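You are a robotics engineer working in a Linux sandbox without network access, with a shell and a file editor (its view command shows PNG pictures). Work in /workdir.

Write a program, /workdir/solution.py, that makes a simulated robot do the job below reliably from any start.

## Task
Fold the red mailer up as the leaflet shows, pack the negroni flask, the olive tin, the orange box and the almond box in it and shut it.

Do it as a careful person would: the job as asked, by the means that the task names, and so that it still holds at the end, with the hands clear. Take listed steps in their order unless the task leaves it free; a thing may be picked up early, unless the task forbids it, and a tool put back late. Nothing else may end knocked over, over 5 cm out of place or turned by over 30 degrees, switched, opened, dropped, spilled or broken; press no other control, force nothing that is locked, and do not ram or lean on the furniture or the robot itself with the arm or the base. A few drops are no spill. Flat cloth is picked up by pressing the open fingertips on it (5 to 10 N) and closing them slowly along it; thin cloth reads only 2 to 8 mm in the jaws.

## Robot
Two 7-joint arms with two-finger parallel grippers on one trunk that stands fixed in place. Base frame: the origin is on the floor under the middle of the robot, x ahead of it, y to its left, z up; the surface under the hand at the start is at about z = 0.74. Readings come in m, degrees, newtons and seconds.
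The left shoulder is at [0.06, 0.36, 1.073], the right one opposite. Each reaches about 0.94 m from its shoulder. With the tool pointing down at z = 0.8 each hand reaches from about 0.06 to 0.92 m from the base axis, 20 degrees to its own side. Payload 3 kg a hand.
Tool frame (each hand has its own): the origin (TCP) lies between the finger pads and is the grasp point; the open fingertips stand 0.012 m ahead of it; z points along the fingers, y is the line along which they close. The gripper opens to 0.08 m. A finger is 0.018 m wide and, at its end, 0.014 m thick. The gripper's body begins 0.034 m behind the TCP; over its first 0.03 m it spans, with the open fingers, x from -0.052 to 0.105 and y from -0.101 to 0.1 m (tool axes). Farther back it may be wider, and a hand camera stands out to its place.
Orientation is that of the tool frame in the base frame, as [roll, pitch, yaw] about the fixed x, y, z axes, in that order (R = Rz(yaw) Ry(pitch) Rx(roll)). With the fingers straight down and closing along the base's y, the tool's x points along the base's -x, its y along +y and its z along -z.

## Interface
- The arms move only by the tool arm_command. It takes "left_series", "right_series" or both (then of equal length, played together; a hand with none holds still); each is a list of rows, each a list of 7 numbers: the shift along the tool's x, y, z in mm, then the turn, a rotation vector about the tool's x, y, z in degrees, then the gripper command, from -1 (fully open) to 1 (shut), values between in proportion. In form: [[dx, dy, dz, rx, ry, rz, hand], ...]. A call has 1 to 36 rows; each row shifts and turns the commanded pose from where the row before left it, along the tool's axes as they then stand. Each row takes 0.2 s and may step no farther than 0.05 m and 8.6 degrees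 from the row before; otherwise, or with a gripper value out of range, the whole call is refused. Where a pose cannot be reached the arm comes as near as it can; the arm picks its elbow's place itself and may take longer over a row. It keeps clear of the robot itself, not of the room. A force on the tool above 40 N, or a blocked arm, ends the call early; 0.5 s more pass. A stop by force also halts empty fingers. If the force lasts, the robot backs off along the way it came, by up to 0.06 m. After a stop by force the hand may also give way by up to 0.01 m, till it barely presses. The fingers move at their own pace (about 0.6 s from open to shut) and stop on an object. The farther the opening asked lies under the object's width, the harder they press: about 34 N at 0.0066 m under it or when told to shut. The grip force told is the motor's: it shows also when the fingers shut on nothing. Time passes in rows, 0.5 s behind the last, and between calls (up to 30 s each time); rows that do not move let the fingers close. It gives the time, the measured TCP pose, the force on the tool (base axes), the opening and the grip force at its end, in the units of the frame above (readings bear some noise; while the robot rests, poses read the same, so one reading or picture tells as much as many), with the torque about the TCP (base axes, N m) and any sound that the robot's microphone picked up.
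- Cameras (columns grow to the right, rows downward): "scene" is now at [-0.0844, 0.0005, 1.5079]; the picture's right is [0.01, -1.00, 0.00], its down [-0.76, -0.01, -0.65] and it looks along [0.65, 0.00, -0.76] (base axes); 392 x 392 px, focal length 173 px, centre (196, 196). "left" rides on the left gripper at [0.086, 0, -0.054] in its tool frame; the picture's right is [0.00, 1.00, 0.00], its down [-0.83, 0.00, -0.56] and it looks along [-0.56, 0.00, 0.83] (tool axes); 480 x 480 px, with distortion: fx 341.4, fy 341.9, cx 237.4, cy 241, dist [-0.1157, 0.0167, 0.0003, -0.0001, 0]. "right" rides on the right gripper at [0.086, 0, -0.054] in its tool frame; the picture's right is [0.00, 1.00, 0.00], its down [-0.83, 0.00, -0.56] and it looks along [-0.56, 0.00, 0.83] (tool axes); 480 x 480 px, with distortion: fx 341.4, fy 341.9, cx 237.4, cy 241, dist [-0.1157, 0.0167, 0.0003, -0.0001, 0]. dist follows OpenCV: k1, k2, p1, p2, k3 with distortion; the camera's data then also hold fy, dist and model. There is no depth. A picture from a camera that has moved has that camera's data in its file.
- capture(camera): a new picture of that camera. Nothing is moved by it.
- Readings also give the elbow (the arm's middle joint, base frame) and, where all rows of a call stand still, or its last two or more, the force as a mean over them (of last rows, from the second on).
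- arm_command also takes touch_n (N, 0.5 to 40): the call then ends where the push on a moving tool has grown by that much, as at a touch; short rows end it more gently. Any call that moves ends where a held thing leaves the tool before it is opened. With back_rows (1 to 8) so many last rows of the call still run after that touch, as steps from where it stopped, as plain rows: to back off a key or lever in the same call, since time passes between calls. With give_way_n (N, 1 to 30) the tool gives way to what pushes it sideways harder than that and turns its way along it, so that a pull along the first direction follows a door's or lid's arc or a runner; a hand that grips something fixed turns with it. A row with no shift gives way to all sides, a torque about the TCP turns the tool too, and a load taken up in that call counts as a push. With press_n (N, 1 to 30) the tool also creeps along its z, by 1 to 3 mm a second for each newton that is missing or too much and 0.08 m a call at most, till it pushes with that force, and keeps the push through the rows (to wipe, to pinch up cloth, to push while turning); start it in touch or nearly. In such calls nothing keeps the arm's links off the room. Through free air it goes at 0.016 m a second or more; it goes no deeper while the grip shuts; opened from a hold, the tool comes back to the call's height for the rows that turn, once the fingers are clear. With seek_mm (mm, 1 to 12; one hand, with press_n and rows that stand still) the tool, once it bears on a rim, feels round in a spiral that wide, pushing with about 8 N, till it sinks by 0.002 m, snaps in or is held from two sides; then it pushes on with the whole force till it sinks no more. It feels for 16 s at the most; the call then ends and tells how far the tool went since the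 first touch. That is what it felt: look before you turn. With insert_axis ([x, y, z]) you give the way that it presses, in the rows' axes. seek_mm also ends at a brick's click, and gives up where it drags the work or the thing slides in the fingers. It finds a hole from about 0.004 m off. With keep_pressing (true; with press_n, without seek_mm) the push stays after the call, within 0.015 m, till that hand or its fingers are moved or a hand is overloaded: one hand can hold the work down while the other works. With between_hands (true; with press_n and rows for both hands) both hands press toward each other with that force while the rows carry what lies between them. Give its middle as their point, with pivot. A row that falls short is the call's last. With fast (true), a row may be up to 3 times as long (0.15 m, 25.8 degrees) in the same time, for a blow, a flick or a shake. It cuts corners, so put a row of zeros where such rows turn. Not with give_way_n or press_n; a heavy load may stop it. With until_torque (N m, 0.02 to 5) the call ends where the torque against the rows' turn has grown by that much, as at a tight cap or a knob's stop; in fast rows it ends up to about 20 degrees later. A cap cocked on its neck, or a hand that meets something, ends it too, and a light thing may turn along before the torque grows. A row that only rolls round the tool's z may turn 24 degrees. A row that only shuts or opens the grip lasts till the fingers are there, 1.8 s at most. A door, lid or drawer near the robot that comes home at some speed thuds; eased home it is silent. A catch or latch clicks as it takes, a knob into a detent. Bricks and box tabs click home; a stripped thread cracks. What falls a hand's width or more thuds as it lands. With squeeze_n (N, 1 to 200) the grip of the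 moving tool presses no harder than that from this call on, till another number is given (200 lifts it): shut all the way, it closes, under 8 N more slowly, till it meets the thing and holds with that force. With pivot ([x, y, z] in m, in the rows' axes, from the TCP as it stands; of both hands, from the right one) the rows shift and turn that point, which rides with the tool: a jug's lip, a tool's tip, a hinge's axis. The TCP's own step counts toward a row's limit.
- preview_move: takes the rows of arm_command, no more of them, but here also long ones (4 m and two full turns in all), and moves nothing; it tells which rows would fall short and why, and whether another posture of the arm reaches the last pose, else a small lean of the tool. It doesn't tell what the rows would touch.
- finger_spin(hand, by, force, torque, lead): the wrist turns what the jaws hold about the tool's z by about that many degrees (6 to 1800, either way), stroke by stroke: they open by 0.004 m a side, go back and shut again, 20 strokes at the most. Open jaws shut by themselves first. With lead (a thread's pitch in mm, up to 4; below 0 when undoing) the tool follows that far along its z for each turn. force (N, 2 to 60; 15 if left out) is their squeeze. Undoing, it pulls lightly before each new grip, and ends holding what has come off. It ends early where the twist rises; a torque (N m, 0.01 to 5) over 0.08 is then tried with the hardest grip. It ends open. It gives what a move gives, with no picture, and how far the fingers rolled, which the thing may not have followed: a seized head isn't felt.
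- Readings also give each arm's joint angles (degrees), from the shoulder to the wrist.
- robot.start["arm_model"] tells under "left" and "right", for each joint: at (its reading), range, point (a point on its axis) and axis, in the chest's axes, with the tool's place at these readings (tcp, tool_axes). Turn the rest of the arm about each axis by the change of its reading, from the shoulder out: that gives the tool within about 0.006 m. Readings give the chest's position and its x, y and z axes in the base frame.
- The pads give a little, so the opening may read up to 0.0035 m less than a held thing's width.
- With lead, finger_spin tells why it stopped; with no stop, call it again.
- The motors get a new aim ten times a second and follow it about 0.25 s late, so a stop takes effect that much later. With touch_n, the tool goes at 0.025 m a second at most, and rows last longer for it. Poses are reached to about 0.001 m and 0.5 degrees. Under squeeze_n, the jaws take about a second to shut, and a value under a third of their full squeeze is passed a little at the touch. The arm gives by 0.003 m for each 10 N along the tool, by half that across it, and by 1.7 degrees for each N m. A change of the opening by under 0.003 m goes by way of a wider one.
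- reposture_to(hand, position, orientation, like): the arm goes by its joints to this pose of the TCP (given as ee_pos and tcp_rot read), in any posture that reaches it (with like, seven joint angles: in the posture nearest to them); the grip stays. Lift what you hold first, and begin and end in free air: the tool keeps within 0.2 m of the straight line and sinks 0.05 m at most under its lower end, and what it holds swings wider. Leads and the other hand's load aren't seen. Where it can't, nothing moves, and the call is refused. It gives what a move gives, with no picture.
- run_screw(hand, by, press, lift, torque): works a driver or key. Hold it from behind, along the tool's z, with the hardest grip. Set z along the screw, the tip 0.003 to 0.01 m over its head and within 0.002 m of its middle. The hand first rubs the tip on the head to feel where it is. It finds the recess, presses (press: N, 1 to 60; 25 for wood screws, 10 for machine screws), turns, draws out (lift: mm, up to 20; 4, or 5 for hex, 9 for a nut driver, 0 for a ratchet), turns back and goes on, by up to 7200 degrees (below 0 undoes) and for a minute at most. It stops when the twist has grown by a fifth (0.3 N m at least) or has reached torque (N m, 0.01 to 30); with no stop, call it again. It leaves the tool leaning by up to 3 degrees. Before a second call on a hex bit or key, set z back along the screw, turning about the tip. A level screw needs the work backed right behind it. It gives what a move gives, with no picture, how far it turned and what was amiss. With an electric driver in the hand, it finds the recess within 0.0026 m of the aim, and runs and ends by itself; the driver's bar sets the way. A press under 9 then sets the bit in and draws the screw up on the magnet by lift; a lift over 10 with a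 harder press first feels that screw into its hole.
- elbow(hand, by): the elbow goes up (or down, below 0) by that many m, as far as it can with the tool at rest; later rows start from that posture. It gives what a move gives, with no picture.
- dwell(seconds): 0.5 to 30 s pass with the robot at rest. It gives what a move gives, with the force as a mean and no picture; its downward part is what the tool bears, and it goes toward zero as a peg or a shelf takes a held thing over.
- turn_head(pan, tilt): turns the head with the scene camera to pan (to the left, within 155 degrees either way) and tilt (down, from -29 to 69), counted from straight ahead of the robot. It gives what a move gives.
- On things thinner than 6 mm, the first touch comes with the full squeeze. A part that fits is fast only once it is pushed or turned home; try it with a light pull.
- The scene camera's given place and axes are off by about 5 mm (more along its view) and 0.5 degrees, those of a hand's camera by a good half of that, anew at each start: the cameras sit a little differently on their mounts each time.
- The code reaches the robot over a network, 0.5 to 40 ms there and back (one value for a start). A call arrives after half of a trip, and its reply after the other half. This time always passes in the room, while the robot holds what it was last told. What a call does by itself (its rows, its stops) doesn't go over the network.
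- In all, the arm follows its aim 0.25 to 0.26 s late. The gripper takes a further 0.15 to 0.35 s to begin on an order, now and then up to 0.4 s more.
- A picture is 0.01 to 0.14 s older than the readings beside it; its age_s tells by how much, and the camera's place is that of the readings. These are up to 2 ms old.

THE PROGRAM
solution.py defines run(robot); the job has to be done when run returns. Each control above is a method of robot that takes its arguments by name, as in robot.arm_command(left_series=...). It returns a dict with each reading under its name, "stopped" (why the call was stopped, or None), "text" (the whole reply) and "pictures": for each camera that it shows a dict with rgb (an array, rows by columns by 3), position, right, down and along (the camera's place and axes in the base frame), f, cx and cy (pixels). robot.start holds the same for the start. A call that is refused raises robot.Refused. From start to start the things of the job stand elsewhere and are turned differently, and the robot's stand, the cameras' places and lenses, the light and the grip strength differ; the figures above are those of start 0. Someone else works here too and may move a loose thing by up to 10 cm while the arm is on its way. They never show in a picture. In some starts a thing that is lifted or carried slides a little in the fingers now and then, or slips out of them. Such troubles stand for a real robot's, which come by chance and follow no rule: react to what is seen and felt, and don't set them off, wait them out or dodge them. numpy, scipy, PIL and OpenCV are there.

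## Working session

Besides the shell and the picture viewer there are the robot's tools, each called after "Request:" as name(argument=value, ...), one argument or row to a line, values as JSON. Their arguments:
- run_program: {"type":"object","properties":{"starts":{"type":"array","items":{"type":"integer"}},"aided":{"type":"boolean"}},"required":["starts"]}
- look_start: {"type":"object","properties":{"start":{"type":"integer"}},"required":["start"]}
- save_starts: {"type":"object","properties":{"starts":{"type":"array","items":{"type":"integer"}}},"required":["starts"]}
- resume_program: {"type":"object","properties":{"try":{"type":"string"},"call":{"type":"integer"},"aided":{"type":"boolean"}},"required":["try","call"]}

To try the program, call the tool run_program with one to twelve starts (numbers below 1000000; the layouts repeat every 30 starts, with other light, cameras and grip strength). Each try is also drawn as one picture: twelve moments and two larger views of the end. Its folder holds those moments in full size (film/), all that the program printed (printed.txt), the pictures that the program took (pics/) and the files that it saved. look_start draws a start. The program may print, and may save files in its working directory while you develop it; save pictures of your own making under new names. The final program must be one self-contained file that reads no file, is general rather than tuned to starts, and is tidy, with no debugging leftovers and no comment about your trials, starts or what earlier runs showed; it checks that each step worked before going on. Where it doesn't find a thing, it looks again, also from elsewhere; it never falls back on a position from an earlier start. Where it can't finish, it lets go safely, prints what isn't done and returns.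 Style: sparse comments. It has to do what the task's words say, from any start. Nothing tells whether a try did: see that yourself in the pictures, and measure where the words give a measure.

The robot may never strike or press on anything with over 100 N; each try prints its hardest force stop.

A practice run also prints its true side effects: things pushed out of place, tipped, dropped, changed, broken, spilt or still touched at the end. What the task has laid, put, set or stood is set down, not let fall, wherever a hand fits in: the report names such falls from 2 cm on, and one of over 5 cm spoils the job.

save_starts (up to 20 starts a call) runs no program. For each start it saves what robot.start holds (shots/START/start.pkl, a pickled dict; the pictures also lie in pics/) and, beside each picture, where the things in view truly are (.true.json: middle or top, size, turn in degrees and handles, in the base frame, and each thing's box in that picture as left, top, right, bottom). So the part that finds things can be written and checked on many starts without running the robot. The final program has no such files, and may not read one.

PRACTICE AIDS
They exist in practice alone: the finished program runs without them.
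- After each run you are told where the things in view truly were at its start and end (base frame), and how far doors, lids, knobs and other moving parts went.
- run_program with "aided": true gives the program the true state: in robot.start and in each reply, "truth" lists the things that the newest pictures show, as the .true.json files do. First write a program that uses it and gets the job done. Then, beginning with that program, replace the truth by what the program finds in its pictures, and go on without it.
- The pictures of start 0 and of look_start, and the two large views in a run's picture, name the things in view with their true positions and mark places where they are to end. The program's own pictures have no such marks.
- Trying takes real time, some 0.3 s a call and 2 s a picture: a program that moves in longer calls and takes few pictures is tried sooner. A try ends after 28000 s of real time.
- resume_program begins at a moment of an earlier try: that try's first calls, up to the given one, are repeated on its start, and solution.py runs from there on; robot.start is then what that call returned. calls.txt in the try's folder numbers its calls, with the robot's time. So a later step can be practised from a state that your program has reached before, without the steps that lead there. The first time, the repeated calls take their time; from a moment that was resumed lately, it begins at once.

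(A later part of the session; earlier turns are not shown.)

View /workdir/dev/v.png

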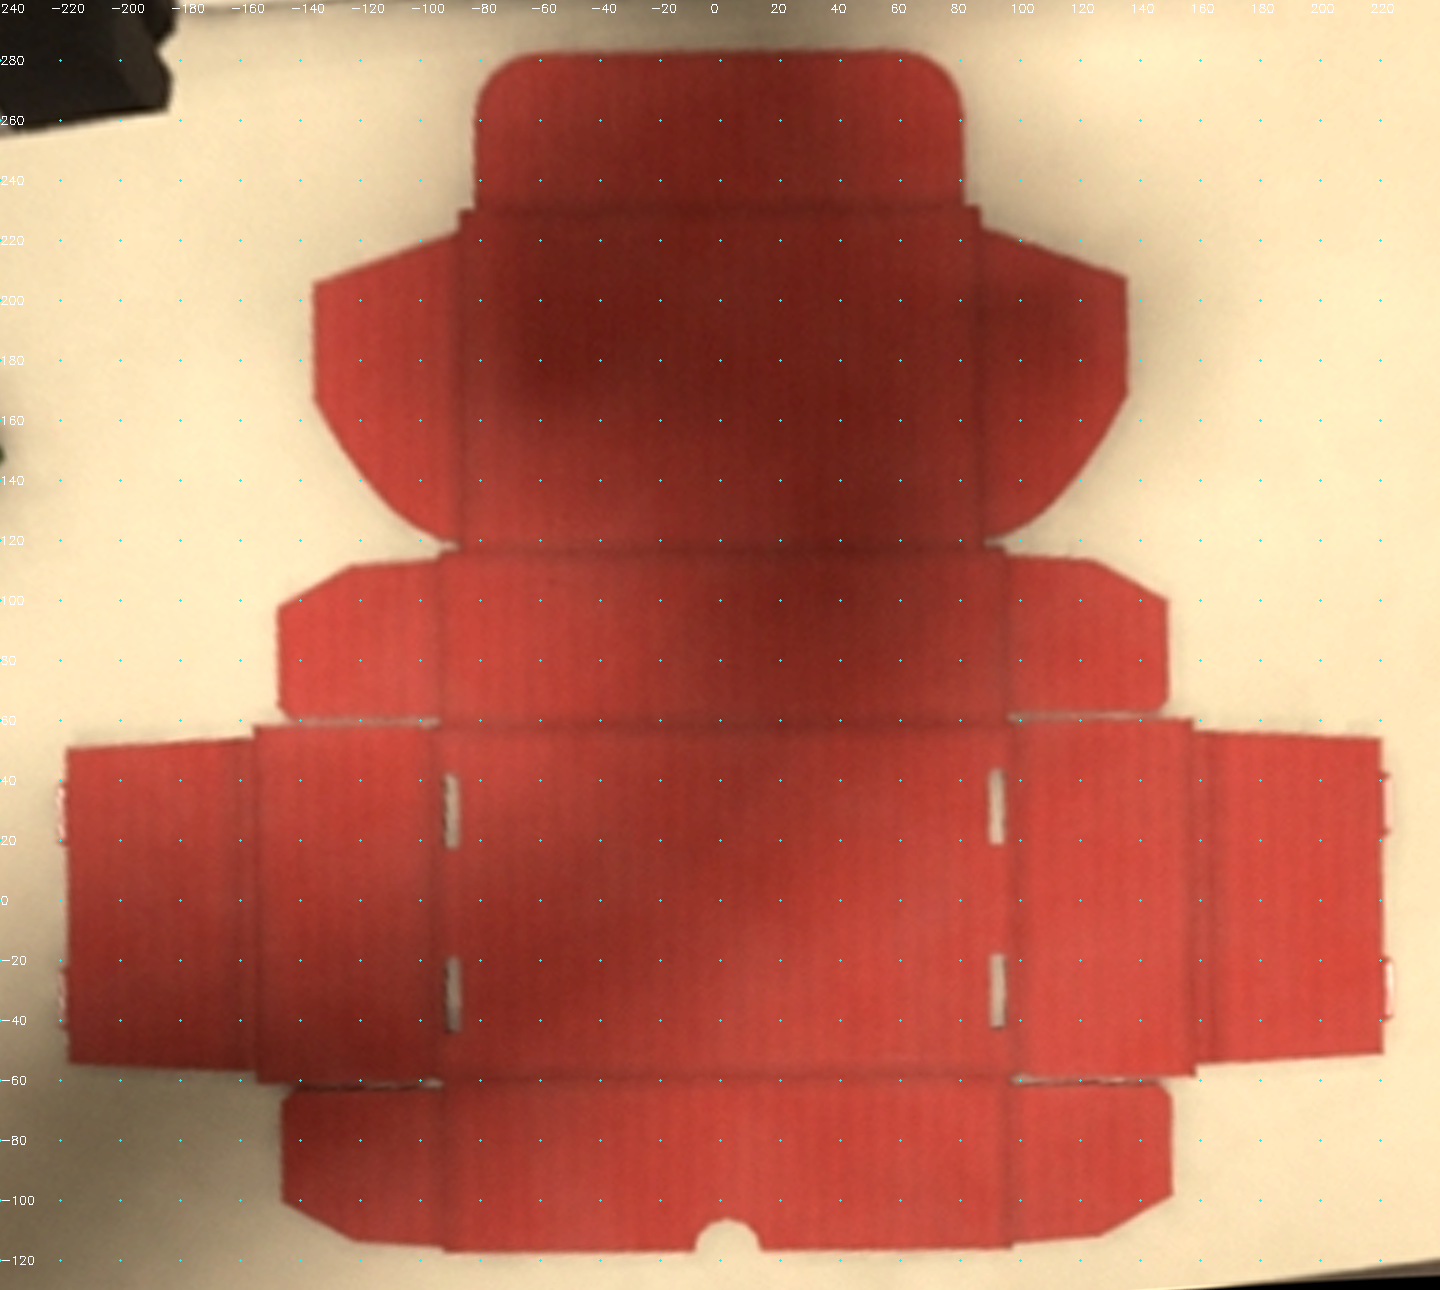

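```bash
cd /workdir; cat > dev/lib0.py <<'E'
import numpy as np, cv2, pickle
from scipy.spatial.transform import Rotation as Rot
DOWN=np.diag([-1.,1,-1])
def Rx(a): return Rot.from_euler('x',a,degrees=True).as_matrix()
def Ry(a): return Rot.from_euler('y',a,degrees=True).as_matrix()
def Rz(a): return Rot.from_euler('z',a,degrees=True).as_matrix()
LOG=[]
def log(*a):
    LOG.append(' '.join(str(x) for x in a)); open('log.txt','w').write('\n'.join(LOG)+'\n')
def pose(r,h):
    return np.array(r[h+'_ee_pos']), Rot.from_euler('xyz',r[h+'_tcp_rot'],degrees=True).as_matrix()
def rows_to(p,R,p1,R1,g,step=0.04,ang=8):
    rv=Rot.from_matrix(R.T@R1).as_rotvec()
    n=int(max(1,np.ceil(np.linalg.norm(p1-p)/step),np.ceil(np.degrees(np.linalg.norm(rv))/ang)))
    out=[]
    for i in range(n):
        Ri=R@Rot.from_rotvec(rv*i/n).as_matrix()
        out.append([float(v) for v in list(Ri.T@(p1-p)/n*1000)+list(np.degrees(rv/n))+[g]])
    return out
E
cat dev/lib0.py > solution.py; cat >> solution.py <<'E'
def run(robot):
    r=robot.start
    C={h:pose(r,h) for h in ('left','right')}
    def go(h,p1,R1,g=-1,step=0.04,**k):
        nonlocal r
        p,R=C[h]; p1=np.array(p1)
        r=robot.arm_command(**{h+'_series':rows_to(p,R,p1,R1,g,step)},**k)
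        C[h]=(p1,R1)
        q,Q=pose(r,h)
        log(h,r['clock'],np.round((q-p1)*1000,1),np.round(np.degrees(Rot.from_matrix(Q@R1.T).as_rotvec()),1),r[h+'_contact_force'],r['stopped'])
    # camera of left looks along -y horizontally
    go('right',[0.5,-0.15,1.0],DOWN)
    go('left',[0.5,0.1,1.0],Rz(-90)@Ry(-56)@DOWN)
    robot.capture(camera='left')
    go('right',[0.5,-0.15,1.0],Rz(90)@DOWN)
    robot.capture(camera='left')
    go('right',[0.5,-0.15,1.0],Rz(90)@DOWN,g=1); robot.dwell(seconds=1)
    robot.capture(camera='left')
    go('right',[0.5,-0.02,1.04],Rz(90)@DOWN,g=1)
    robot.capture(camera='left')
    go('right',[0.5,-0.02,1.04],Rz(90)@DOWN,g=-1); robot.dwell(seconds=1)
    robot.capture(camera='left')
    go('right',[0.5,-0.02,1.04],Rz(0)@DOWN,g=1)
    robot.capture(camera='left')
    go('right',[0.5,-0.3,1.0],Rz(0)@DOWN,g=1)
    go('left',[0.5,0.3,1.0],DOWN)
    go('right',[0.42,-0.3,0.78],Rz(0)@DOWN,g=1)
    for i in range(3): go('right',[0.42,-0.3,0.78],Rz(0)@DOWN,g=1)
    for z in [0.76,0.755,0.753,0.752,0.751,0.750,0.749,0.748,0.748,0.748,0.747,0.76]:
        go('right',[0.42,-0.3,z],Rz(0)@DOWN,g=1)
    go('right',[0.42,-0.3,0.74],Rz(0)@DOWN,g=1,touch_n=2)
    log(r['text'])
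    for i in range(3): go('right',[0.42,-0.3,0.74],Rz(0)@DOWN,g=1)
    go('right',[0.42,-0.3,0.8],Rz(0)@DOWN,g=1)
E
```

```text
(no output)
```

Request:
run_program(
  starts=[11],
  aided=true,
)

```text
start 11: the program ran to its end; ended at 40 s after 38 calls; force stops 1, the hardest at 40 N; side effects: none; picture: runs/005_start11/film.png
truly, at the start (base frame, m): red mailer middle [0.482, -0.016, 0.741], turned -97.0 degrees; negroni flask middle [0.531, 0.361, 0.749], turned -60.0 degrees; red mailer inside top [0.486, -0.017, 0.743], turned -97.0 degrees; olive tin middle [0.663, 0.245, 0.749], turned -61.0 degrees; orange box middle [0.517, -0.364, 0.749], turned -146.0 degrees; almond box middle [0.693, -0.383, 0.75], turned -96.0 degrees; red mailer right back ear middle [0.554, -0.147, 0.741], turned to 0.0 degrees (shut 90.0, open 0.0); red mailer right lid wing middle [0.645, -0.145, 0.741], turned to 0.0 degrees (shut 90.0, open 0.0); red mailer left inner wall middle [0.505, 0.175, 0.741], turned to 0.0 degrees (shut 90.0, open 0.0); red mailer left wall top middle [0.501, 0.143, 0.741], turned to 0.0 degrees (shut 90.0, open 0.0); red mailer right inner wall middle [0.459, -0.208, 0.741], turned to 0.0 degrees (shut 90.0, open 0.0); red mailer right wall top middle [0.463, -0.176, 0.741], turned to 0.0 degrees (shut 90.0, open 0.0); red mailer left back ear middle [0.583, 0.093, 0.741], turned to 0.0 degrees (shut 90.0, open 0.0); red mailer right outer wall middle [0.467, -0.144, 0.741], turned to -0.0 degrees (shut 90.0, open 0.0); red mailer left outer wall middle [0.497, 0.111, 0.741], turned to -0.0 degrees (shut 90.0, open 0.0); red mailer left lid wing middle [0.67, 0.07, 0.741], turned to 0.0 degrees (shut 90.0, open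 0.0)
truly, at the end (base frame, m): red mailer middle [0.482, -0.016, 0.741], turned -97.0 degrees; negroni flask middle [0.531, 0.361, 0.749], turned -60.0 degrees; red mailer inside top [0.486, -0.017, 0.743], turned -97.0 degrees; olive tin middle [0.663, 0.245, 0.749], turned -61.0 degrees; orange box middle [0.517, -0.364, 0.749], turned -146.0 degrees; almond box middle [0.693, -0.383, 0.75], turned -96.0 degrees; red mailer right inner wall middle [0.459, -0.208, 0.741], turned to 0.0 degrees (shut 90.0, open 0.0); red mailer right wall top middle [0.463, -0.176, 0.741], turned to 0.0 degrees (shut 90.0, open 0.0); red mailer right outer wall middle [0.467, -0.144, 0.741], turned to -0.0 degrees (shut 90.0, open 0.0); red mailer right front ear middle [0.381, -0.126, 0.741], turned to -0.0 degrees (shut 90.0, open 0.0); red mailer right back ear middle [0.554, -0.147, 0.741], turned to 0.0 degrees (shut 90.0, open 0.0); red mailer right lid wing middle [0.645, -0.145, 0.741], turned to 0.0 degrees (shut 90.0, open 0.0); red mailer left inner wall middle [0.505, 0.175, 0.741], turned to 0.0 degrees (shut 90.0, open 0.0); red mailer front wall middle [0.395, -0.006, 0.741], turned to 0.0 degrees (shut 90.0, open 0.0); red mailer back wall middle [0.57, -0.027, 0.741], turned to -0.0 degrees (shut 90.0, open 0.0); red mailer left outer wall middle [0.497, 0.111, 0.741], turned to -0.0 degrees (shut 90.0, open 0.0)
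truly, parts that move: red mailer right back ear turns from 90 (shut) to 0 (open) degrees: 0 at the start, 0 to 0 on the way, 0 at the end; red mailer right lid wing turns from 90 (shut) to 0 (open) degrees: 0 at the start, 0 to 0 on the way, 0 at the end; red mailer left inner wall turns from 90 (shut) to 0 (open) degrees: 0 at the start, 0 to 0 on the way, 0 at the end; red mailer left wall top turns from 90 (shut) to 0 (open) degrees: 0 at the start, 0 to 0 on the way, 0 at the end; red mailer right inner wall turns from 90 (shut) to 0 (open) degrees: 0 at the start, 0 to 0 on the way, 0 at the end; red mailer right wall top turns from 90 (shut) to 0 (open) degrees: 0 at the start, 0 to 0 on the way, 0 at the end; red mailer left back ear turns from 90 (shut) to 0 (open) degrees: 0 at the start, 0 to 0 on the way, 0 at the end; red mailer right outer wall turns from 90 (shut) to 0 (open) degrees: -0 at the start, -0 to -0 on the way, -0 at the end
```

```bash
cd /workdir; cat > dev/mont.py <<'E'
import sys,cv2,glob,numpy as np
# usage: mont.py rundir pattern cols scale [rot]
d=sys.argv[1]; pat=sys.argv[2]; cols=int(sys.argv[3]); sc=float(sys.argv[4]); rot=len(sys.argv)>5
fs=[]
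for p in pat.split(','): fs+=sorted(glob.glob(f'{d}/{p}.png'))
fs=[f for f in fs if '/000_' not in f]
ims=[]
for f in fs:
    i=cv2.imread(f)
    if rot and 'scene' not in f: i=cv2.rotate(i,cv2.ROTATE_180)
    i=cv2.resize(i,(int(480*sc),int(480*sc*i.shape[0]/i.shape[1])),interpolation=cv2.INTER_CUBIC if sc>1 else cv2.INTER_AREA)
    i=(255*(i/255.)**0.7).astype(np.uint8)
    cv2.putText(i,f.split('/')[-1][:-4],(4,14),0,0.5,(0,255,255),1); ims.append(i)
while len(ims)%cols: ims.append(np.zeros_like(ims[0]))
cv2.imwrite('/workdir/dev/v.png',np.vstack([np.hstack(ims[i:i+cols]) for i in range(0,len(ims),cols)]))
E
grep -v -E "joint|elbow|chest" runs/005_start11/log.txt; python3 dev/mont.py runs/005_start11 'pics/*left' 3 1.3 r
```

```text
right 1.3 [-0.1 -0.2 -0.3] [ 0.  -0.1 -0. ] [-0.2, -0.2, 1.6] None
left 4.4 [-0.5  0.  -0.3] [-0.1 -0.1 -0. ] [-0.4, 0.7, 0.4] None
right 7.4 [-0.2 -0.2  0.4] [-0.1  0.2  0.1] [0.8, -0.3, -0.9] None
right 8.9 [-0.3 -0.2  0.3] [-0.   0.2  0.2] [-0.5, -0.2, -0.1] None
right 11.8 [-0.2  0.3  0.6] [-0.2  0.3  0.1] [0.2, -0.1, 0.0] None
right 13.1 [-0.3  0.5  0.7] [-0.1  0.3  0.1] [0.0, -0.5, -0.9] None
right 17.6 [ 0.2 -0.2 -0.6] [-0.1 -0.1 -0. ] [-0.1, -0.3, 0.0] None
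right 19.7 [-1.6 -0.9  1.9] [ 0.1 -0.1  0.3] [0.3, 0.1, 0.7] None
left 22.8 [ 1.   0.4 -0.9] [ 0.2 -0.  -0. ] [-0.2, -0.4, -0.4] None
right 24.5 [-0.7 -0.5 -1. ] [-0.1 -0.1  0.2] [-0.4, -0.4, 0.5] None
right 25.2 [-0.5 -0.5 -0.9] [-0.1 -0.1  0.2] [0.0, -0.4, 0.5] None
right 26.0 [-0.5 -0.5 -0.9] [-0.1 -0.1  0.2] [0.2, 0.4, 0.7] None
right 26.7 [-0.5 -0.5 -0.9] [-0.1 -0.1  0.2] [0.3, -0.9, 0.2] None
right 27.4 [-0.4  0.8 -0.2] [-0.1 -0.1  0.2] [-0.1, 0.7, -0.5] None
right 28.1 [ 0.8  0.8 -1.1] [-0.1 -0.1  0.2] [-0.5, -0.1, 0.6] None
right 29.1 [ 0.5  1.  -0.6] [-0.1 -0.1  0.2] [0.4, 0.2, -0.2] stopped in row 1 (right hand): the force on the tool passed its limit at 40 N (the readings are from after the stop); the commanded pose is now the measured one
right 29.8 [0.5 1.  0.3] [-0.1 -0.1  0.2] [-0.7, 0.1, 3.7] None
right 30.5 [0.5 1.  1.3] [-0.1 -0.1  0.2] [-0.5, -0.8, 2.7] None
right 31.3 [0.5 1.  2.3] [-0.1 -0.1  0.2] [-0.8, 0.2, 5.6] None
right 32.0 [0.5 1.  3.3] [-0.1 -0.1  0.2] [-2.0, 0.2, 9.0] None
right 32.7 [0.5 1.  4.3] [ 0.  -0.1  0.2] [-3.0, -1.6, 12.6] None
right 33.4 [0.5 1.  4.3] [ 0.  -0.1  0.2] [-2.6, -1.0, 12.4] None
right 34.1 [0.5 1.  4.3] [ 0.  -0.1  0.2] [-2.9, -1.4, 11.3] None
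right 34.8 [0.5 1.  5.3] [0.  0.  0.2] [-3.2, -1.4, 14.0] None
right 35.5 [ 1.4  0.5 -0.7] [-0.1 -0.1  0.2] [-0.2, 0.4, -0.4] None
right 36.7 [ 1.1  0.8 12.3] [-0.1 -0.1  0.2] [-0.2, -0.2, 0.7] stopped in row 1 (right hand): the force on the tool changed by as much as was asked; the commanded pose now lies on the row's line, as far along as the tool got
clock: 36.7
left_ee_pos: [0.5016, 0.3003, 0.9997]
left_tcp_rot: [179.8, 0.0, -179.9]
left_contact_force: [-0.5, 0.1, -0.1]
left_moment: [0.01, 0.01, -0.01]
left_grip_width: 0.0798
left_grasp_force: 0.0
right_ee_pos: [0.4211, -0.2992, 0.7523]
right_tcp_rot: [-179.9, 0.1, -179.8]
right_contact_force: [-0.2, -0.2, 0.7]
right_moment: [0.03, 0.01, -0.02]
right_grip_width: 0.0002
right_grasp_force: 0.0
head pan, tilt: [-1.6, 52.9]
stops so far: 1, the hardest at 40 N
stopped in row 1 (right hand): the force on the tool changed by as much as was asked; the commanded pose now lies on the row's line, as far along as the tool got
right 37.5 [ 1.1  0.8 12.3] [-0.1 -0.1  0.2] [0.2, -0.4, 0.1] None
right 38.2 [ 1.1  0.8 12.3] [-0.1 -0.1  0.2] [-1.0, -0.4, 0.7] None
right 38.9 [ 1.1  0.8 12.3] [-0.1 -0.1  0.2] [0.1, 0.4, 0.3] None
right 39.8 [ 1.   2.3 13.6] [-0.1 -0.2  0.2] [-0.7, 0.1, -0.3] None
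```

View /workdir/dev/v.png

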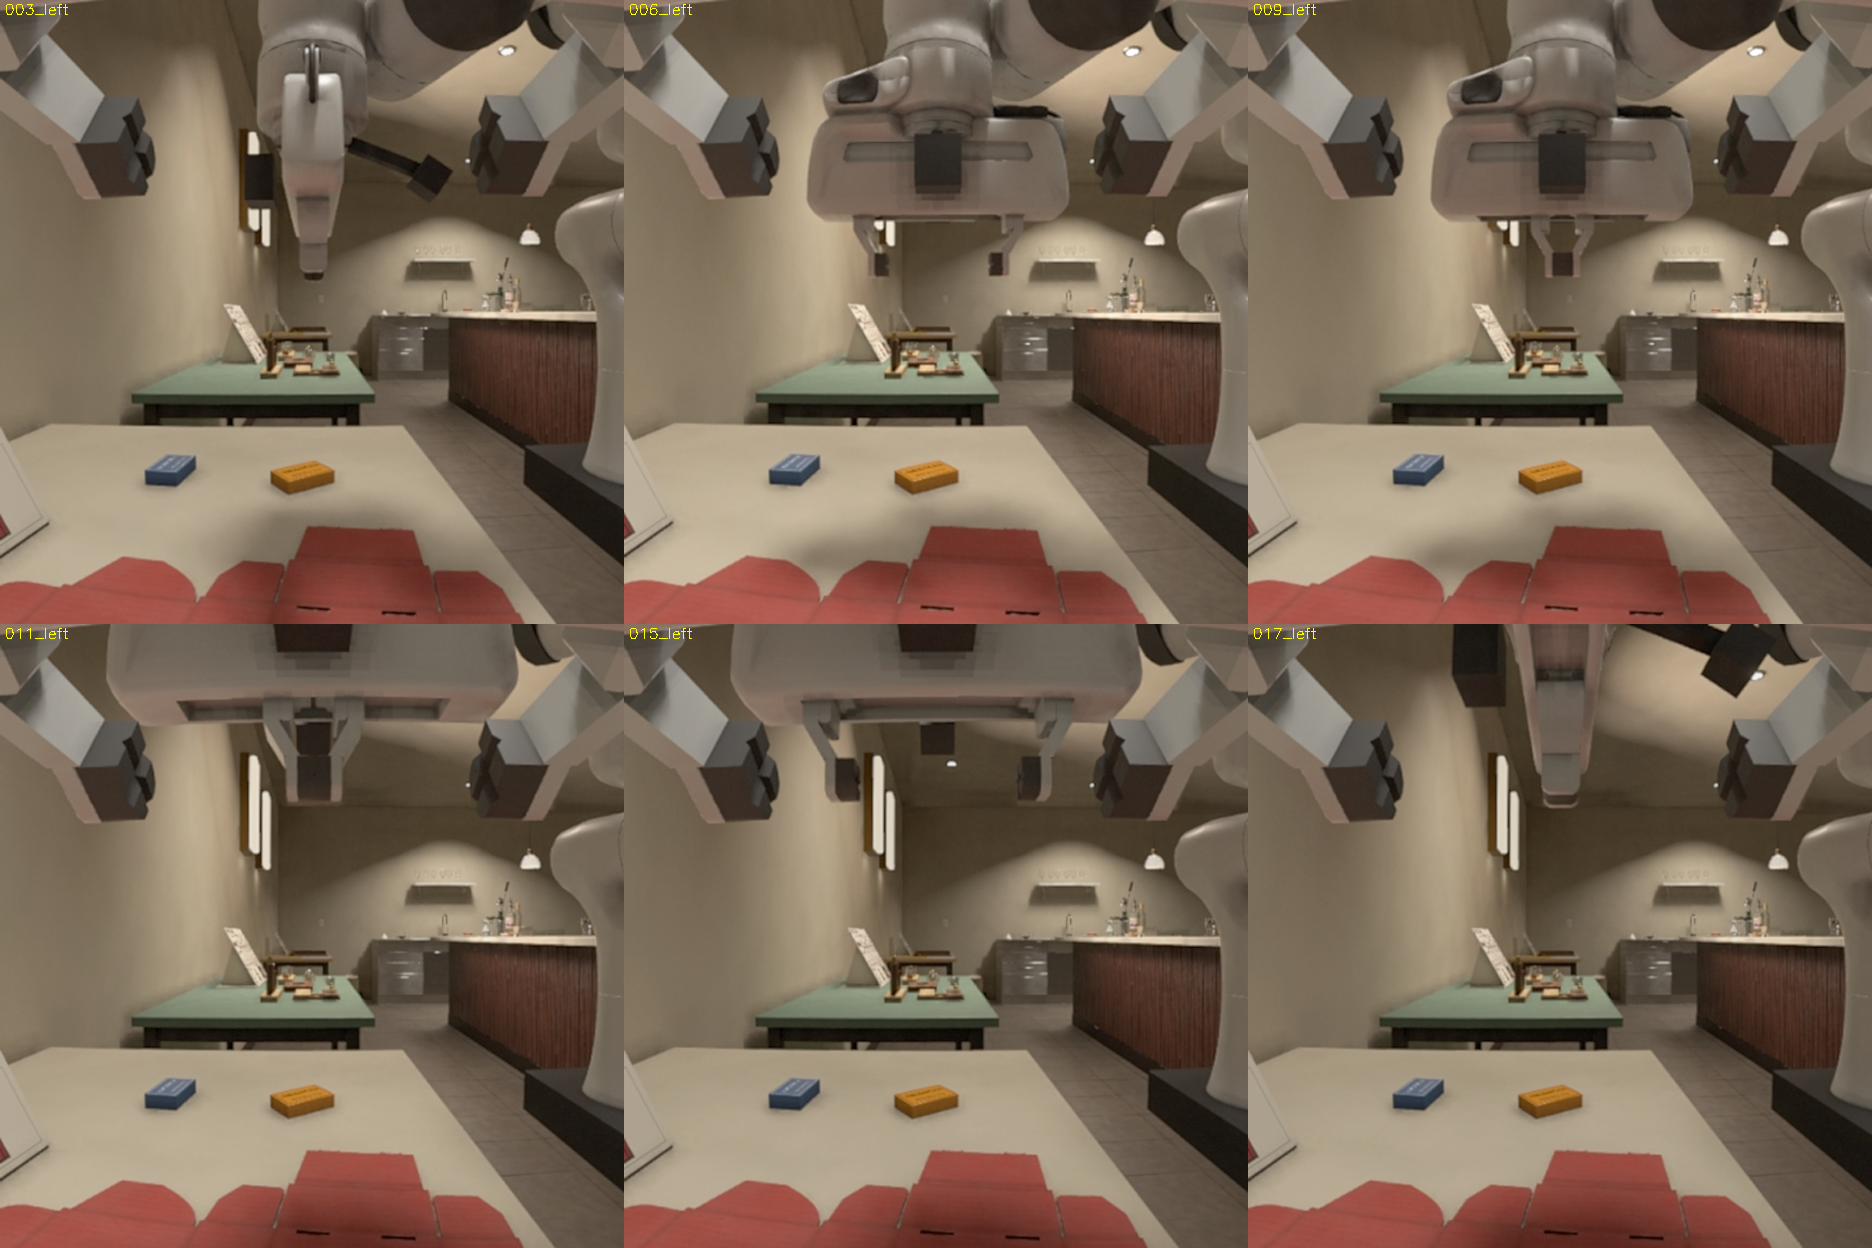

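```bash
cd /workdir; cat > dev/lib1.py <<'E'
import numpy as np, cv2, pickle, time
from scipy.spatial.transform import Rotation as Rot
DOWN=np.diag([-1.,1,-1])
def Rx(a): return Rot.from_euler('x',a,degrees=True).as_matrix()
def Ry(a): return Rot.from_euler('y',a,degrees=True).as_matrix()
def Rz(a): return Rot.from_euler('z',a,degrees=True).as_matrix()
def sind(a): return np.sin(np.radians(a))
def cosd(a): return np.cos(np.radians(a))
LOG=[]
def log(*a):
    LOG.append(' '.join(str(x) for x in a)); open('log.txt','w').write('\n'.join(LOG)+'\n')
def tool(az,lean=0,toward=0):
    """box frame; az: where the camera stalk points; body leans by lean toward azimuth toward"""
    return Rz(toward)@Ry(lean)@Rz(-toward)@Rz(az+180)@DOWN
class Bot:
    def __init__(s,robot):
        s.robot=robot; s.r=robot.start
        s.cmd={h:s.meas(h) for h in ('left','right')}
        s.g={h:1-s.r[h+'_grip_width']/0.04 for h in s.cmd}
        s.g={h:float(np.clip(v,-1,1)) for h,v in s.g.items()}
        s.O=np.zeros(3); s.B=np.eye(3); s.n=0
    def meas(s,h):
        return np.array(s.r[h+'_ee_pos'])*1000, Rot.from_euler('xyz',s.r[h+'_tcp_rot'],degrees=True).as_matrix()
    def frame(s,x,y,yaw): s.O=np.array([x,y,740.]); s.B=Rz(yaw)
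    def tip(s,h,cmd=False):
        p,R=s.cmd[h] if cmd else s.meas(h)
        return s.B.T@(p+R[:,2]*12-s.O), s.B.T@R
    def force(s,h): return s.B.T@np.array(s.r[h+'_contact_force'])
    def plan(s,h,way,step,ang):
        p,R=s.tip(h,True); g=s.g[h]; out=[]
        for w in way:
            p1=p if w[0] is None else np.array(w[0],float); R1=w[1] if len(w)>1 and w[1] is not None else R
            g=w[2] if len(w)>2 else g
            rv=Rot.from_matrix(R.T@R1).as_rotvec()
            n=int(max(1,np.ceil(np.linalg.norm(p1-p)/step-1e-6),np.ceil(np.degrees(np.linalg.norm(rv))/ang-1e-6)))
            for i in range(1,n+1):
                Ri=s.B@R@Rot.from_rotvec(rv*i/n).as_matrix()
                out.append((s.O+s.B@(p+(p1-p)*i/n)-Ri[:,2]*12,Ri,g))
            p,R=p1,R1
        return out
    def move(s,left=None,right=None,step=40,ang=8,**k):
        P={h:s.plan(h,w,step,ang) for h,w in (('left',left),('right',right)) if w}
        n=max(len(v) for v in P.values())
        for v in P.values(): v+=[v[-1]]*(n-len(v))
        for a in range(0,n,36):
            args={}
            for h,v in P.items():
                p,R=s.cmd[h]; rows=[]
                for p1,R1,g in v[a:a+36]:
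                    rows.append([float(x) for x in (*(R.T@(p1-p)),*np.degrees(Rot.from_matrix(R.T@R1).as_rotvec()),g)]); p,R=p1,R1
                args[h+'_series']=rows; s.cmd[h]=(p,R); s.g[h]=g
            s.r=s.robot.arm_command(**args,**k); s.n+=1
            if s.r['stopped']:
                for h in P: s.cmd[h]=s.meas(h)
                if 'as much as was asked' not in s.r['stopped']: log('STOP',s.r['stopped'])
                return False
        return True
    def go(s,h,*way,**k): return s.move(**{h:way},**k)
    def rel(s,h,d,**k): return s.go(h,(s.tip(h,True)[0]+d,),**k)
    def cap(s,c):
        s.r=s.robot.capture(camera=c); s.n+=1; return s.r['pictures'][c]
    def T(s): return {t['name'].replace('red mailer ',''):t for t in s.r.get('truth',[])}
    def sync(s):
        m=s.T()['red mailer']; s.frame(m['centre'][0]*1000,m['centre'][1]*1000,m['yaw'])
    def st(s,tag='',hs=('left','right')):
        T=s.T(); m=T.get('red mailer')
        ab=lambda n:''.join(w[0] for w in n.split())
        a=' '.join(f"{ab(n)}={t['now']:.0f}" for n,t in sorted(T.items()) if 'now' in t and abs(t['now'])>0.6)
        b=''
        if m: b=f"box{np.round(s.B.T@(np.array(m['centre'])*1000-s.O)).astype(int)} y{m['yaw']:.0f} t{m['tilt']}"
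        snd=[l for l in s.r['text'].split('\n') if 'sound' in l or 'click' in l or 'heard' in l or 'short' in l]
        log(s.n,tag,' '.join(f"{h[0]}{np.round(s.tip(h)[0],1)}F{np.round(s.force(h),1)}" for h in hs),b,a,*snd)
E
cat > dev/mk <<'E'
#!/bin/bash
cat /workdir/dev/lib1.py - > /workdir/solution.py
E
chmod +x dev/mk; dev/mk <<'E'
def run(robot):
    b=Bot(robot); b.sync()
    b.move(left=[((-130,0,150),tool(180),1),((-130,0,15),)],right=[((60,-131,150),tool(-90),1),((60,-131,15),)])
    b.cap('scene')
    b.rel('left',[0,0,-25],touch_n=2); b.st('touch')
    b.rel('left',[0,0,-7],step=2); b.st('press')
    b.rel('right',[0,0,-25],touch_n=2); b.st('touch')
    b.rel('right',[0,15,0.3],touch_n=3,step=1); b.st('edge')
    b.rel('right',[0,0.7,0]); b.st('edge')
    b.cap('right')
    p0=b.tip('right',True)[0]
    for th in [2,4,6,9,12,16,20,25,30,40,50,60,70,80,90]:
        z=58*sind(th) if th<40 else min(58*sind(th),40)
        b.go('right',(p0+[0,58*(1-cosd(th)),z],),step=3); b.st(th,['right'])
        if th in (12,40,90): b.cap('right')
    b.rel('right',[0,-60,0],step=8); b.cap('scene'); b.st('free')
    b.r=robot.dwell(seconds=10); b.cap('scene'); b.st('later')
E
```

```text
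(no output)
```

Request:
run_program(
  starts=[11],
  aided=true,
)

```text
start 11: the program crashed; ended at 27 s after 28 calls; force stops 1, the hardest at 40 N; side effects: parcel left side is still touched; picture: runs/006_start11/film.png
truly, at the start (base frame, m): red mailer middle [0.482, -0.016, 0.741], turned -97.0 degrees; negroni flask middle [0.531, 0.361, 0.749], turned -60.0 degrees; red mailer inside top [0.486, -0.017, 0.743], turned -97.0 degrees; olive tin middle [0.663, 0.245, 0.749], turned -61.0 degrees; orange box middle [0.517, -0.364, 0.749], turned -146.0 degrees; almond box middle [0.693, -0.383, 0.75], turned -96.0 degrees; red mailer right back ear middle [0.554, -0.147, 0.741], turned to 0.0 degrees (shut 90.0, open 0.0); red mailer right lid wing middle [0.645, -0.145, 0.741], turned to 0.0 degrees (shut 90.0, open 0.0); red mailer left inner wall middle [0.505, 0.175, 0.741], turned to 0.0 degrees (shut 90.0, open 0.0); red mailer left wall top middle [0.501, 0.143, 0.741], turned to 0.0 degrees (shut 90.0, open 0.0); red mailer right inner wall middle [0.459, -0.208, 0.741], turned to 0.0 degrees (shut 90.0, open 0.0); red mailer right wall top middle [0.463, -0.176, 0.741], turned to 0.0 degrees (shut 90.0, open 0.0); red mailer left back ear middle [0.583, 0.093, 0.741], turned to 0.0 degrees (shut 90.0, open 0.0); red mailer right outer wall middle [0.467, -0.144, 0.741], turned to -0.0 degrees (shut 90.0, open 0.0); red mailer left outer wall middle [0.497, 0.111, 0.741], turned to -0.0 degrees (shut 90.0, open 0.0); red mailer left lid wing middle [0.67, 0.07, 0.741], turned to 0.0 degrees (shut 90.0, open 0.0)
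truly, at the end (base frame, m): red mailer middle [0.483, -0.016, 0.741], turned -97.0 degrees; negroni flask middle [0.531, 0.361, 0.749], turned -60.0 degrees; red mailer inside top [0.487, -0.017, 0.743], turned -97.0 degrees; olive tin middle [0.663, 0.245, 0.749], turned -61.0 degrees; orange box middle [0.517, -0.364, 0.749], turned -146.0 degrees; red mailer left outer wall middle [0.499, 0.111, 0.741], turned to -0.0 degrees (shut 90.0, open 0.0); red mailer left wall top middle [0.503, 0.143, 0.742], turned to 0.4 degrees (shut 90.0, open 0.0); red mailer left inner wall middle [0.507, 0.175, 0.742], turned to -0.0 degrees (shut 90.0, open 0.0); red mailer left front ear middle [0.412, 0.115, 0.742], turned to 0.0 degrees (shut 90.0, open 0.0); red mailer left back ear middle [0.585, 0.093, 0.742], turned to 0.0 degrees (shut 90.0, open 0.0); red mailer front wall middle [0.396, -0.005, 0.742], turned to 0.0 degrees (shut 90.0, open 0.0); red mailer right front ear middle [0.382, -0.126, 0.742], turned to -0.0 degrees (shut 90.0, open 0.0); red mailer back wall middle [0.571, -0.027, 0.741], turned to 0.0 degrees (shut 90.0, open 0.0); red mailer right outer wall middle [0.467, -0.143, 0.742], turned to 0.0 degrees (shut 90.0, open 0.0); red mailer right wall top middle [0.463, -0.176, 0.742], turned to -0.0 degrees (shut 90.0, open 0.0); red mailer left lid wing middle [0.672, 0.07, 0.742], turned to 0.0 degrees (shut 90.0, open 0.0)
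truly, parts that move: red mailer right back ear turns from 90 (shut) to 0 (open) degrees: 0 at the start, 0 to 0 on the way, 0 at the end; red mailer right lid wing turns from 90 (shut) to 0 (open) degrees: 0 at the start, 0 to 0 on the way, 0 at the end; red mailer left inner wall turns from 90 (shut) to 0 (open) degrees: 0 at the start, 0 to 0 on the way, -0 at the end; red mailer left wall top turns from 90 (shut) to 0 (open) degrees: 0 at the start, 0 to 0.4 on the way, 0.4 at the end; red mailer right inner wall turns from 90 (shut) to 0 (open) degrees: 0 at the start, 0 to 0 on the way, -0 at the end; red mailer right wall top turns from 90 (shut) to 0 (open) degrees: 0 at the start, 0 to 0 on the way, -0 at the end; red mailer left back ear turns from 90 (shut) to 0 (open) degrees: 0 at the start, 0 to 0 on the way, 0 at the end; red mailer right outer wall turns from 90 (shut) to 0 (open) degrees: -0 at the start, -0 to -0 on the way, 0 at the end
Traceback (most recent call last):
  File "solution.py", line 88, in run
    b.rel('right',[0,-60,0],step=8); b.cap('scene'); b.st('free')
                                                     ~~~~^^^^^^^^
  File "solution.py", line 72, in st
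    log(s.n,tag,' '.join(f"{h[0]}{np.round(s.tip(h)[0],1)}F{np.round(s.force(h),1)}" for h in hs),b,a,*snd)
                ~~~~~~~~^^^^^^^^^^^^^^^^^^^^^^^^^^^^^^^^^^^^^^^^^^^^^^^^^^^^^^^^^^^^^^^^^^^^^^^^^
  File "solution.py", line 72, in <genexpr>
    log(s.n,tag,' '.join(f"{h[0]}{np.round(s.tip(h)[0],1)}F{np.round(s.force(h),1)}" for h in hs),b,a,*snd)
                                           ~~~~~^^^
  File "solution.py", line 26, in tip
    p,R=s.cmd[h] if cmd else s.meas(h)
                             ~~~~~~^^^
  File "solution.py", line 23, in meas
    return np.array(s.r[h+'_ee_pos'])*1000, Rot.from_euler('xyz',s.r[h+'_tcp_rot'],degrees=True).as_matrix()
                    ~~~^^^^^^^^^^^^^
KeyError: 'left_ee_pos'
```

```bash
cd /workdir; d=$(ls -d runs/* | tail -1); cat $d/log.txt; python3 dev/mont.py $d 'pics/*right' 4 0.9 r
```

```text
3 touch l[-1.292e+02 -1.000e-01  3.400e+00]F[-0.   0.4  0.7] r[  60.8 -132.2   15.5]F[ 0.  -0.2  0.3] box[1 0 1] y-97 t0 
4 press l[-1.292e+02 -1.000e-01  3.200e+00]F[-0.9 -3.7 15. ] r[  60.8 -132.4   15.6]F[-0.1 -0.3 -0.2] box[1 0 1] y-97 t0 
STOP stopped in row 1 (right hand): the force on the tool passed its limit at 40 N (the readings are from after the stop); the commanded pose is now the measured one
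5 touch l[-128.9   -0.2    3.5]F[0.8 0.4 0.8] r[  62.  -132.1    1.9]F[-0.5  0.4  2.1] box[0 0 1] y-97 t0 
6 edge l[-129.1   -0.     3.4]F[0.3 0.  0.5] r[  60.7 -132.9    0.2]F[-0.1 -0.1  1.1] box[0 0 1] y-97 t0 
7 edge l[-129.2   -0.     3.4]F[-0.4  0.2  1.9] r[  60.8 -131.8    0.3]F[-0.5 -0.2 -0.4] box[0 0 1] y-97 t0 
9 2 r[  60.9 -132.6    2.3]F[ 0.  -0.1 -0.9] box[0 0 1] y-97 t0 
10 4 r[  59.7 -131.7    4.6]F[ 0.8 -0.3 -1. ] box[0 0 1] y-97 t0 
11 6 r[  60.1 -131.9    6.1]F[-0.1  0.1 -0.7] box[0 1 1] y-97 t0 
12 9 r[  61.2 -131.9    8.7]F[-0.5  0.   0.3] box[0 1 1] y-97 t0 
13 12 r[  60.5 -130.6   12.4]F[ 0.4 -0.5  0.5] box[0 1 1] y-97 t0 
15 16 r[  60.6 -130.    16. ]F[-0.9  0.6 -0.7] box[0 1 1] y-97 t0 
16 20 r[  60.5 -128.6   19.8]F[ 1.1  0.4 -0.2] box[0 1 1] y-97 t0 
17 25 r[  60.5 -126.8   24.6]F[0.8 0.3 0. ] box[0 1 1] y-97 t0 
18 30 r[  60.  -123.6   28.4]F[-0.5 -0.2  0.6] box[0 1 1] y-97 t0 
19 40 r[  60.4 -118.6   37.2]F[ 0.3 -0.3 -0.3] box[0 1 1] y-97 t0 
21 50 r[  60.9 -111.7   40.3]F[0.3 0.4 0.9] box[0 1 1] y-97 t0 
22 60 r[  60.9 -102.8   40.1]F[0.2 0.  0.5] box[0 1 1] y-97 t0 
23 70 r[ 60.8 -93.3  40. ]F[-0.2 -0.1 -0.1] box[0 1 1] y-97 t0 
24 80 r[ 61.3 -83.6  40. ]F[ 0.5 -0.6 -0.6] box[0 1 1] y-97 t0 
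25 90 r[ 60.3 -73.2  40.1]F[ 1.   0.3 -0.3] box[0 1 1] y-97 t0 
```

```bash
cd /workdir; python3 - <<'E'
s=open('dev/lib1.py').read()
s=s.replace("s.r=s.robot.capture(camera=c); s.n+=1; return s.r['pictures'][c]","q=s.robot.capture(camera=c); s.n+=1; s.r={**s.r,**q}; return q['pictures'][c]")
s=s.replace("for h in P: s.cmd[h]=s.meas(h)","for h in (P if 'as much as was asked' in s.r['stopped'] else s.cmd): s.cmd[h]=s.meas(h)")
open('dev/lib1.py','w').write(s)
E
dev/mk <<'E'
def run(robot):
    b=Bot(robot); b.frame(482,-16.5,-96.8)
    b.move(left=[((-130,0,150),tool(180),1),((-130,0,15),)],right=[((60,-131,150),tool(-90),1),((60,-131,15),)])
    b.cap('scene')
    b.move(left=[((-130,0,5),)],right=[((60,-131,3),)],step=4)
    b.move(left=[((-130,0,-4),)],right=[((60,-131,0.5),)],step=1); b.st('press')
    for i in range(8):
        b.rel('right',[0,1,0]); b.st('edge')
        if b.force('right')[1]<-3: break
    b.cap('right')
    p0=b.tip('right',True)[0]
    for th in [2,4,6,9,12,16,20,25,30,40,50,60,70,80,90]:
        z=58*sind(th) if th<40 else min(58*sind(th),40)
        b.go('right',(p0+[0,58*(1-cosd(th)),z],),step=3); b.st(th,['right'])
        if th in (12,40,90): b.cap('right')
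    b.rel('right',[0,-60,0],step=8); b.cap('scene'); b.st('free')
    b.r=robot.dwell(seconds=10); b.cap('scene'); b.st('later')
E
```

```text
(no output)
```

Request:
run_program(
  starts=[11],
  aided=true,
)

```text
start 11: the program ran to its end; ended at 40 s after 35 calls; force stops 1, the hardest at 40 N; side effects: parcel left side is still touched; picture: runs/007_start11/film.png
truly, at the start (base frame, m): red mailer middle [0.482, -0.016, 0.741], turned -97.0 degrees; negroni flask middle [0.531, 0.361, 0.749], turned -60.0 degrees; red mailer inside top [0.486, -0.017, 0.743], turned -97.0 degrees; olive tin middle [0.663, 0.245, 0.749], turned -61.0 degrees; orange box middle [0.517, -0.364, 0.749], turned -146.0 degrees; almond box middle [0.693, -0.383, 0.75], turned -96.0 degrees; red mailer right back ear middle [0.554, -0.147, 0.741], turned to 0.0 degrees (shut 90.0, open 0.0); red mailer right lid wing middle [0.645, -0.145, 0.741], turned to 0.0 degrees (shut 90.0, open 0.0); red mailer left inner wall middle [0.505, 0.175, 0.741], turned to 0.0 degrees (shut 90.0, open 0.0); red mailer left wall top middle [0.501, 0.143, 0.741], turned to 0.0 degrees (shut 90.0, open 0.0); red mailer right inner wall middle [0.459, -0.208, 0.741], turned to 0.0 degrees (shut 90.0, open 0.0); red mailer right wall top middle [0.463, -0.176, 0.741], turned to 0.0 degrees (shut 90.0, open 0.0); red mailer left back ear middle [0.583, 0.093, 0.741], turned to 0.0 degrees (shut 90.0, open 0.0); red mailer right outer wall middle [0.467, -0.144, 0.741], turned to -0.0 degrees (shut 90.0, open 0.0); red mailer left outer wall middle [0.497, 0.111, 0.741], turned to -0.0 degrees (shut 90.0, open 0.0); red mailer left lid wing middle [0.67, 0.07,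 0.741], turned to 0.0 degrees (shut 90.0, open 0.0)
truly, at the end (base frame, m): red mailer middle [0.486, -0.016, 0.741], turned -97.0 degrees; negroni flask middle [0.531, 0.361, 0.749], turned -60.0 degrees; red mailer inside top [0.49, -0.017, 0.743], turned -97.0 degrees; olive tin middle [0.663, 0.245, 0.749], turned -61.0 degrees; orange box middle [0.517, -0.364, 0.749], turned -146.0 degrees; red mailer left outer wall middle [0.501, 0.111, 0.741], turned to -0.0 degrees (shut 90.0, open 0.0); red mailer left wall top middle [0.504, 0.144, 0.742], turned to 0.0 degrees (shut 90.0, open 0.0); red mailer left inner wall middle [0.508, 0.176, 0.742], turned to -0.0 degrees (shut 90.0, open 0.0); red mailer left front ear middle [0.413, 0.114, 0.741], turned to -0.0 degrees (shut 90.0, open 0.0); red mailer front wall middle [0.398, -0.006, 0.741], turned to 0.0 degrees (shut 90.0, open 0.0); red mailer right front ear middle [0.385, -0.127, 0.741], turned to -0.0 degrees (shut 90.0, open 0.0); red mailer left back ear middle [0.586, 0.094, 0.741], turned to 0.0 degrees (shut 90.0, open 0.0); red mailer right outer wall middle [0.471, -0.143, 0.742], turned to 0.0 degrees (shut 90.0, open 0.0); red mailer back wall middle [0.574, -0.026, 0.741], turned to -0.0 degrees (shut 90.0, open 0.0); red mailer right wall top middle [0.467, -0.176, 0.742], turned to -0.0 degrees (shut 90.0, open 0.0); red mailer left lid wing middle [0.674, 0.071, 0.741], turned to 0.0 degrees (shut 90.0, open 0.0)
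truly, parts that move: red mailer right back ear turns from 90 (shut) to 0 (open) degrees: 0 at the start, 0 to 0 on the way, 0 at the end; red mailer right lid wing turns from 90 (shut) to 0 (open) degrees: 0 at the start, 0 to 0 on the way, 0 at the end; red mailer left inner wall turns from 90 (shut) to 0 (open) degrees: 0 at the start, 0 to 0 on the way, -0 at the end; red mailer left wall top turns from 90 (shut) to 0 (open) degrees: 0 at the start, 0 to 0 on the way, 0 at the end; red mailer right inner wall turns from 90 (shut) to 0 (open) degrees: 0 at the start, 0 to 0 on the way, -0 at the end; red mailer right wall top turns from 90 (shut) to 0 (open) degrees: 0 at the start, 0 to 0 on the way, -0 at the end; red mailer left back ear turns from 90 (shut) to 0 (open) degrees: 0 at the start, 0 to 0 on the way, 0 at the end; red mailer right outer wall turns from 90 (shut) to 0 (open) degrees: -0 at the start, -0 to -0 on the way, 0 at the end
```

```bash
cd /workdir; d=$(ls -d runs/* | tail -1); cat $d/log.txt; python3 dev/mont.py $d 'pics/*right' 4 0.9 r
```

```text
STOP stopped in row 4 (right hand): the force on the tool passed its limit at 40 N (the readings are from after the stop); the commanded pose is now the measured one
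4 press l[-1.296e+02 -1.000e-01  3.100e+00]F[-0.4  1.   0.3] r[  60.5 -131.5    0.4]F[ 0.3 -0.1 -0.2] box[0 0 1] y-97 t0 
5 edge l[-129.6    0.     3.1]F[-0.2 -1.  -0.3] r[  60.6 -130.4    0.2]F[-0.6 -0.3  0.4] box[0 0 1] y-97 t0 
6 edge l[-129.6    0.     3.1]F[-0.   0.1 -1. ] r[  60.6 -130.4    0.2]F[ 0.1  0.  -0.6] box[0 0 1] y-97 t0 
7 edge l[-129.5    0.     3.1]F[ 0.  -0.3 -0.2] r[  60.2 -128.9    0.4]F[-0.2 -0.   0. ] box[0 0 1] y-97 t0 
8 edge l[-129.5    0.     3.1]F[-0.6  0.1  0.2] r[ 6.020e+01 -1.276e+02  1.000e-01]F[ 0.4 -0.3 -1.1] box[0 0 2] y-97 t0 
9 edge l[-129.5    0.     3.1]F[ 0.8 -0.   0.4] r[  60.1 -126.9    0.3]F[-0.2 -0.   0.3] box[0 0 2] y-97 t0 
10 edge l[-129.6    0.     3.1]F[-0.3 -0.6 -0.4] r[  60.  -125.8    0.5]F[ 0.9 -0.4  0.4] box[-1  1  2] y-97 t0 
11 edge l[-129.5    0.     3.1]F[-0.   0.9  0.1] r[  60.  -124.9    0.4]F[ 0.  -0.4  0.4] box[-1  2  2] y-97 t0 
12 edge l[-129.5    0.     3.1]F[-0.   0.4  0.1] r[  59.8 -123.9    0.3]F[-1.   0.5  0.2] box[-1  3  2] y-97 t0 
14 2 r[  60.  -124.     1.5]F[ 0.7 -0.3  0. ] box[-1  3  2] y-97 t0 
15 4 r[  60.1 -123.5    3.6]F[ 0.9 -0.4  0. ] box[-1  3  2] y-96 t0 
16 6 r[  59.9 -123.6    5.6]F[-0.   0.1 -0.4] box[-1  4  2] y-96 t0 
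17 9 r[  60.6 -123.3   10.1]F[-0.9  0.6 -0.2] box[-1  4  2] y-96 t0 
18 12 r[  60.7 -122.2   12. ]F[0.2 0.1 0.4] box[-1  4  2] y-96 t0 
20 16 r[  61.3 -121.5   16.5]F[ 1.4  0.1 -0.4] box[-1  4  2] y-96 t0 
21 20 r[  61.6 -120.4   19.9]F[ 1.  -0.2 -0.2] box[-1  4  2] y-96 t0 
22 25 r[  60.2 -118.2   24.9]F[ 0.5 -0.  -0.1] box[-1  4  1] y-96 t0 
23 30 r[  60.3 -115.3   29.1]F[ 0.2 -0.6 -0.4] box[-1  4  1] y-96 t0 
24 40 r[  61.  -109.6   38.1]F[ 1.   0.3 -0.4] box[-1  4  2] y-97 t0 
26 50 r[  60.5 -102.3   40.6]F[-0.3 -0.1 -0.7] box[-1  4  1] y-97 t0 
27 60 r[ 60.1 -94.6  40.8]F[-0.2 -0.1  0. ] box[-1  4  1] y-97 t0 
28 70 r[ 60.2 -85.6  40.8]F[ 0.3 -0.5  0. ] box[-1  4  1] y-97 t0 
29 80 r[ 60.9 -75.4  41. ]F[-0.5  1.   0.1] box[-1  4  2] y-97 t0 
30 90 r[ 60.  -66.2  40.5]F[-0.3  0.3 -0.6] box[-1  4  1] y-97 t0 
33 free l[-129.5    0.     3.1]F[-0.1  0.4 -0.3] r[  60.  -125.6   39.8]F[-0.3 -0.1 -0.1] box[-1  4  2] y-97 t0 
34 later l[-129.6    0.     3.1]F[ 0.9  0.5 -0.3] r[  60.1 -125.6   39.7]F[ 0.6 -0.1  0.3] box[-1  4  1] y-97 t0 
```

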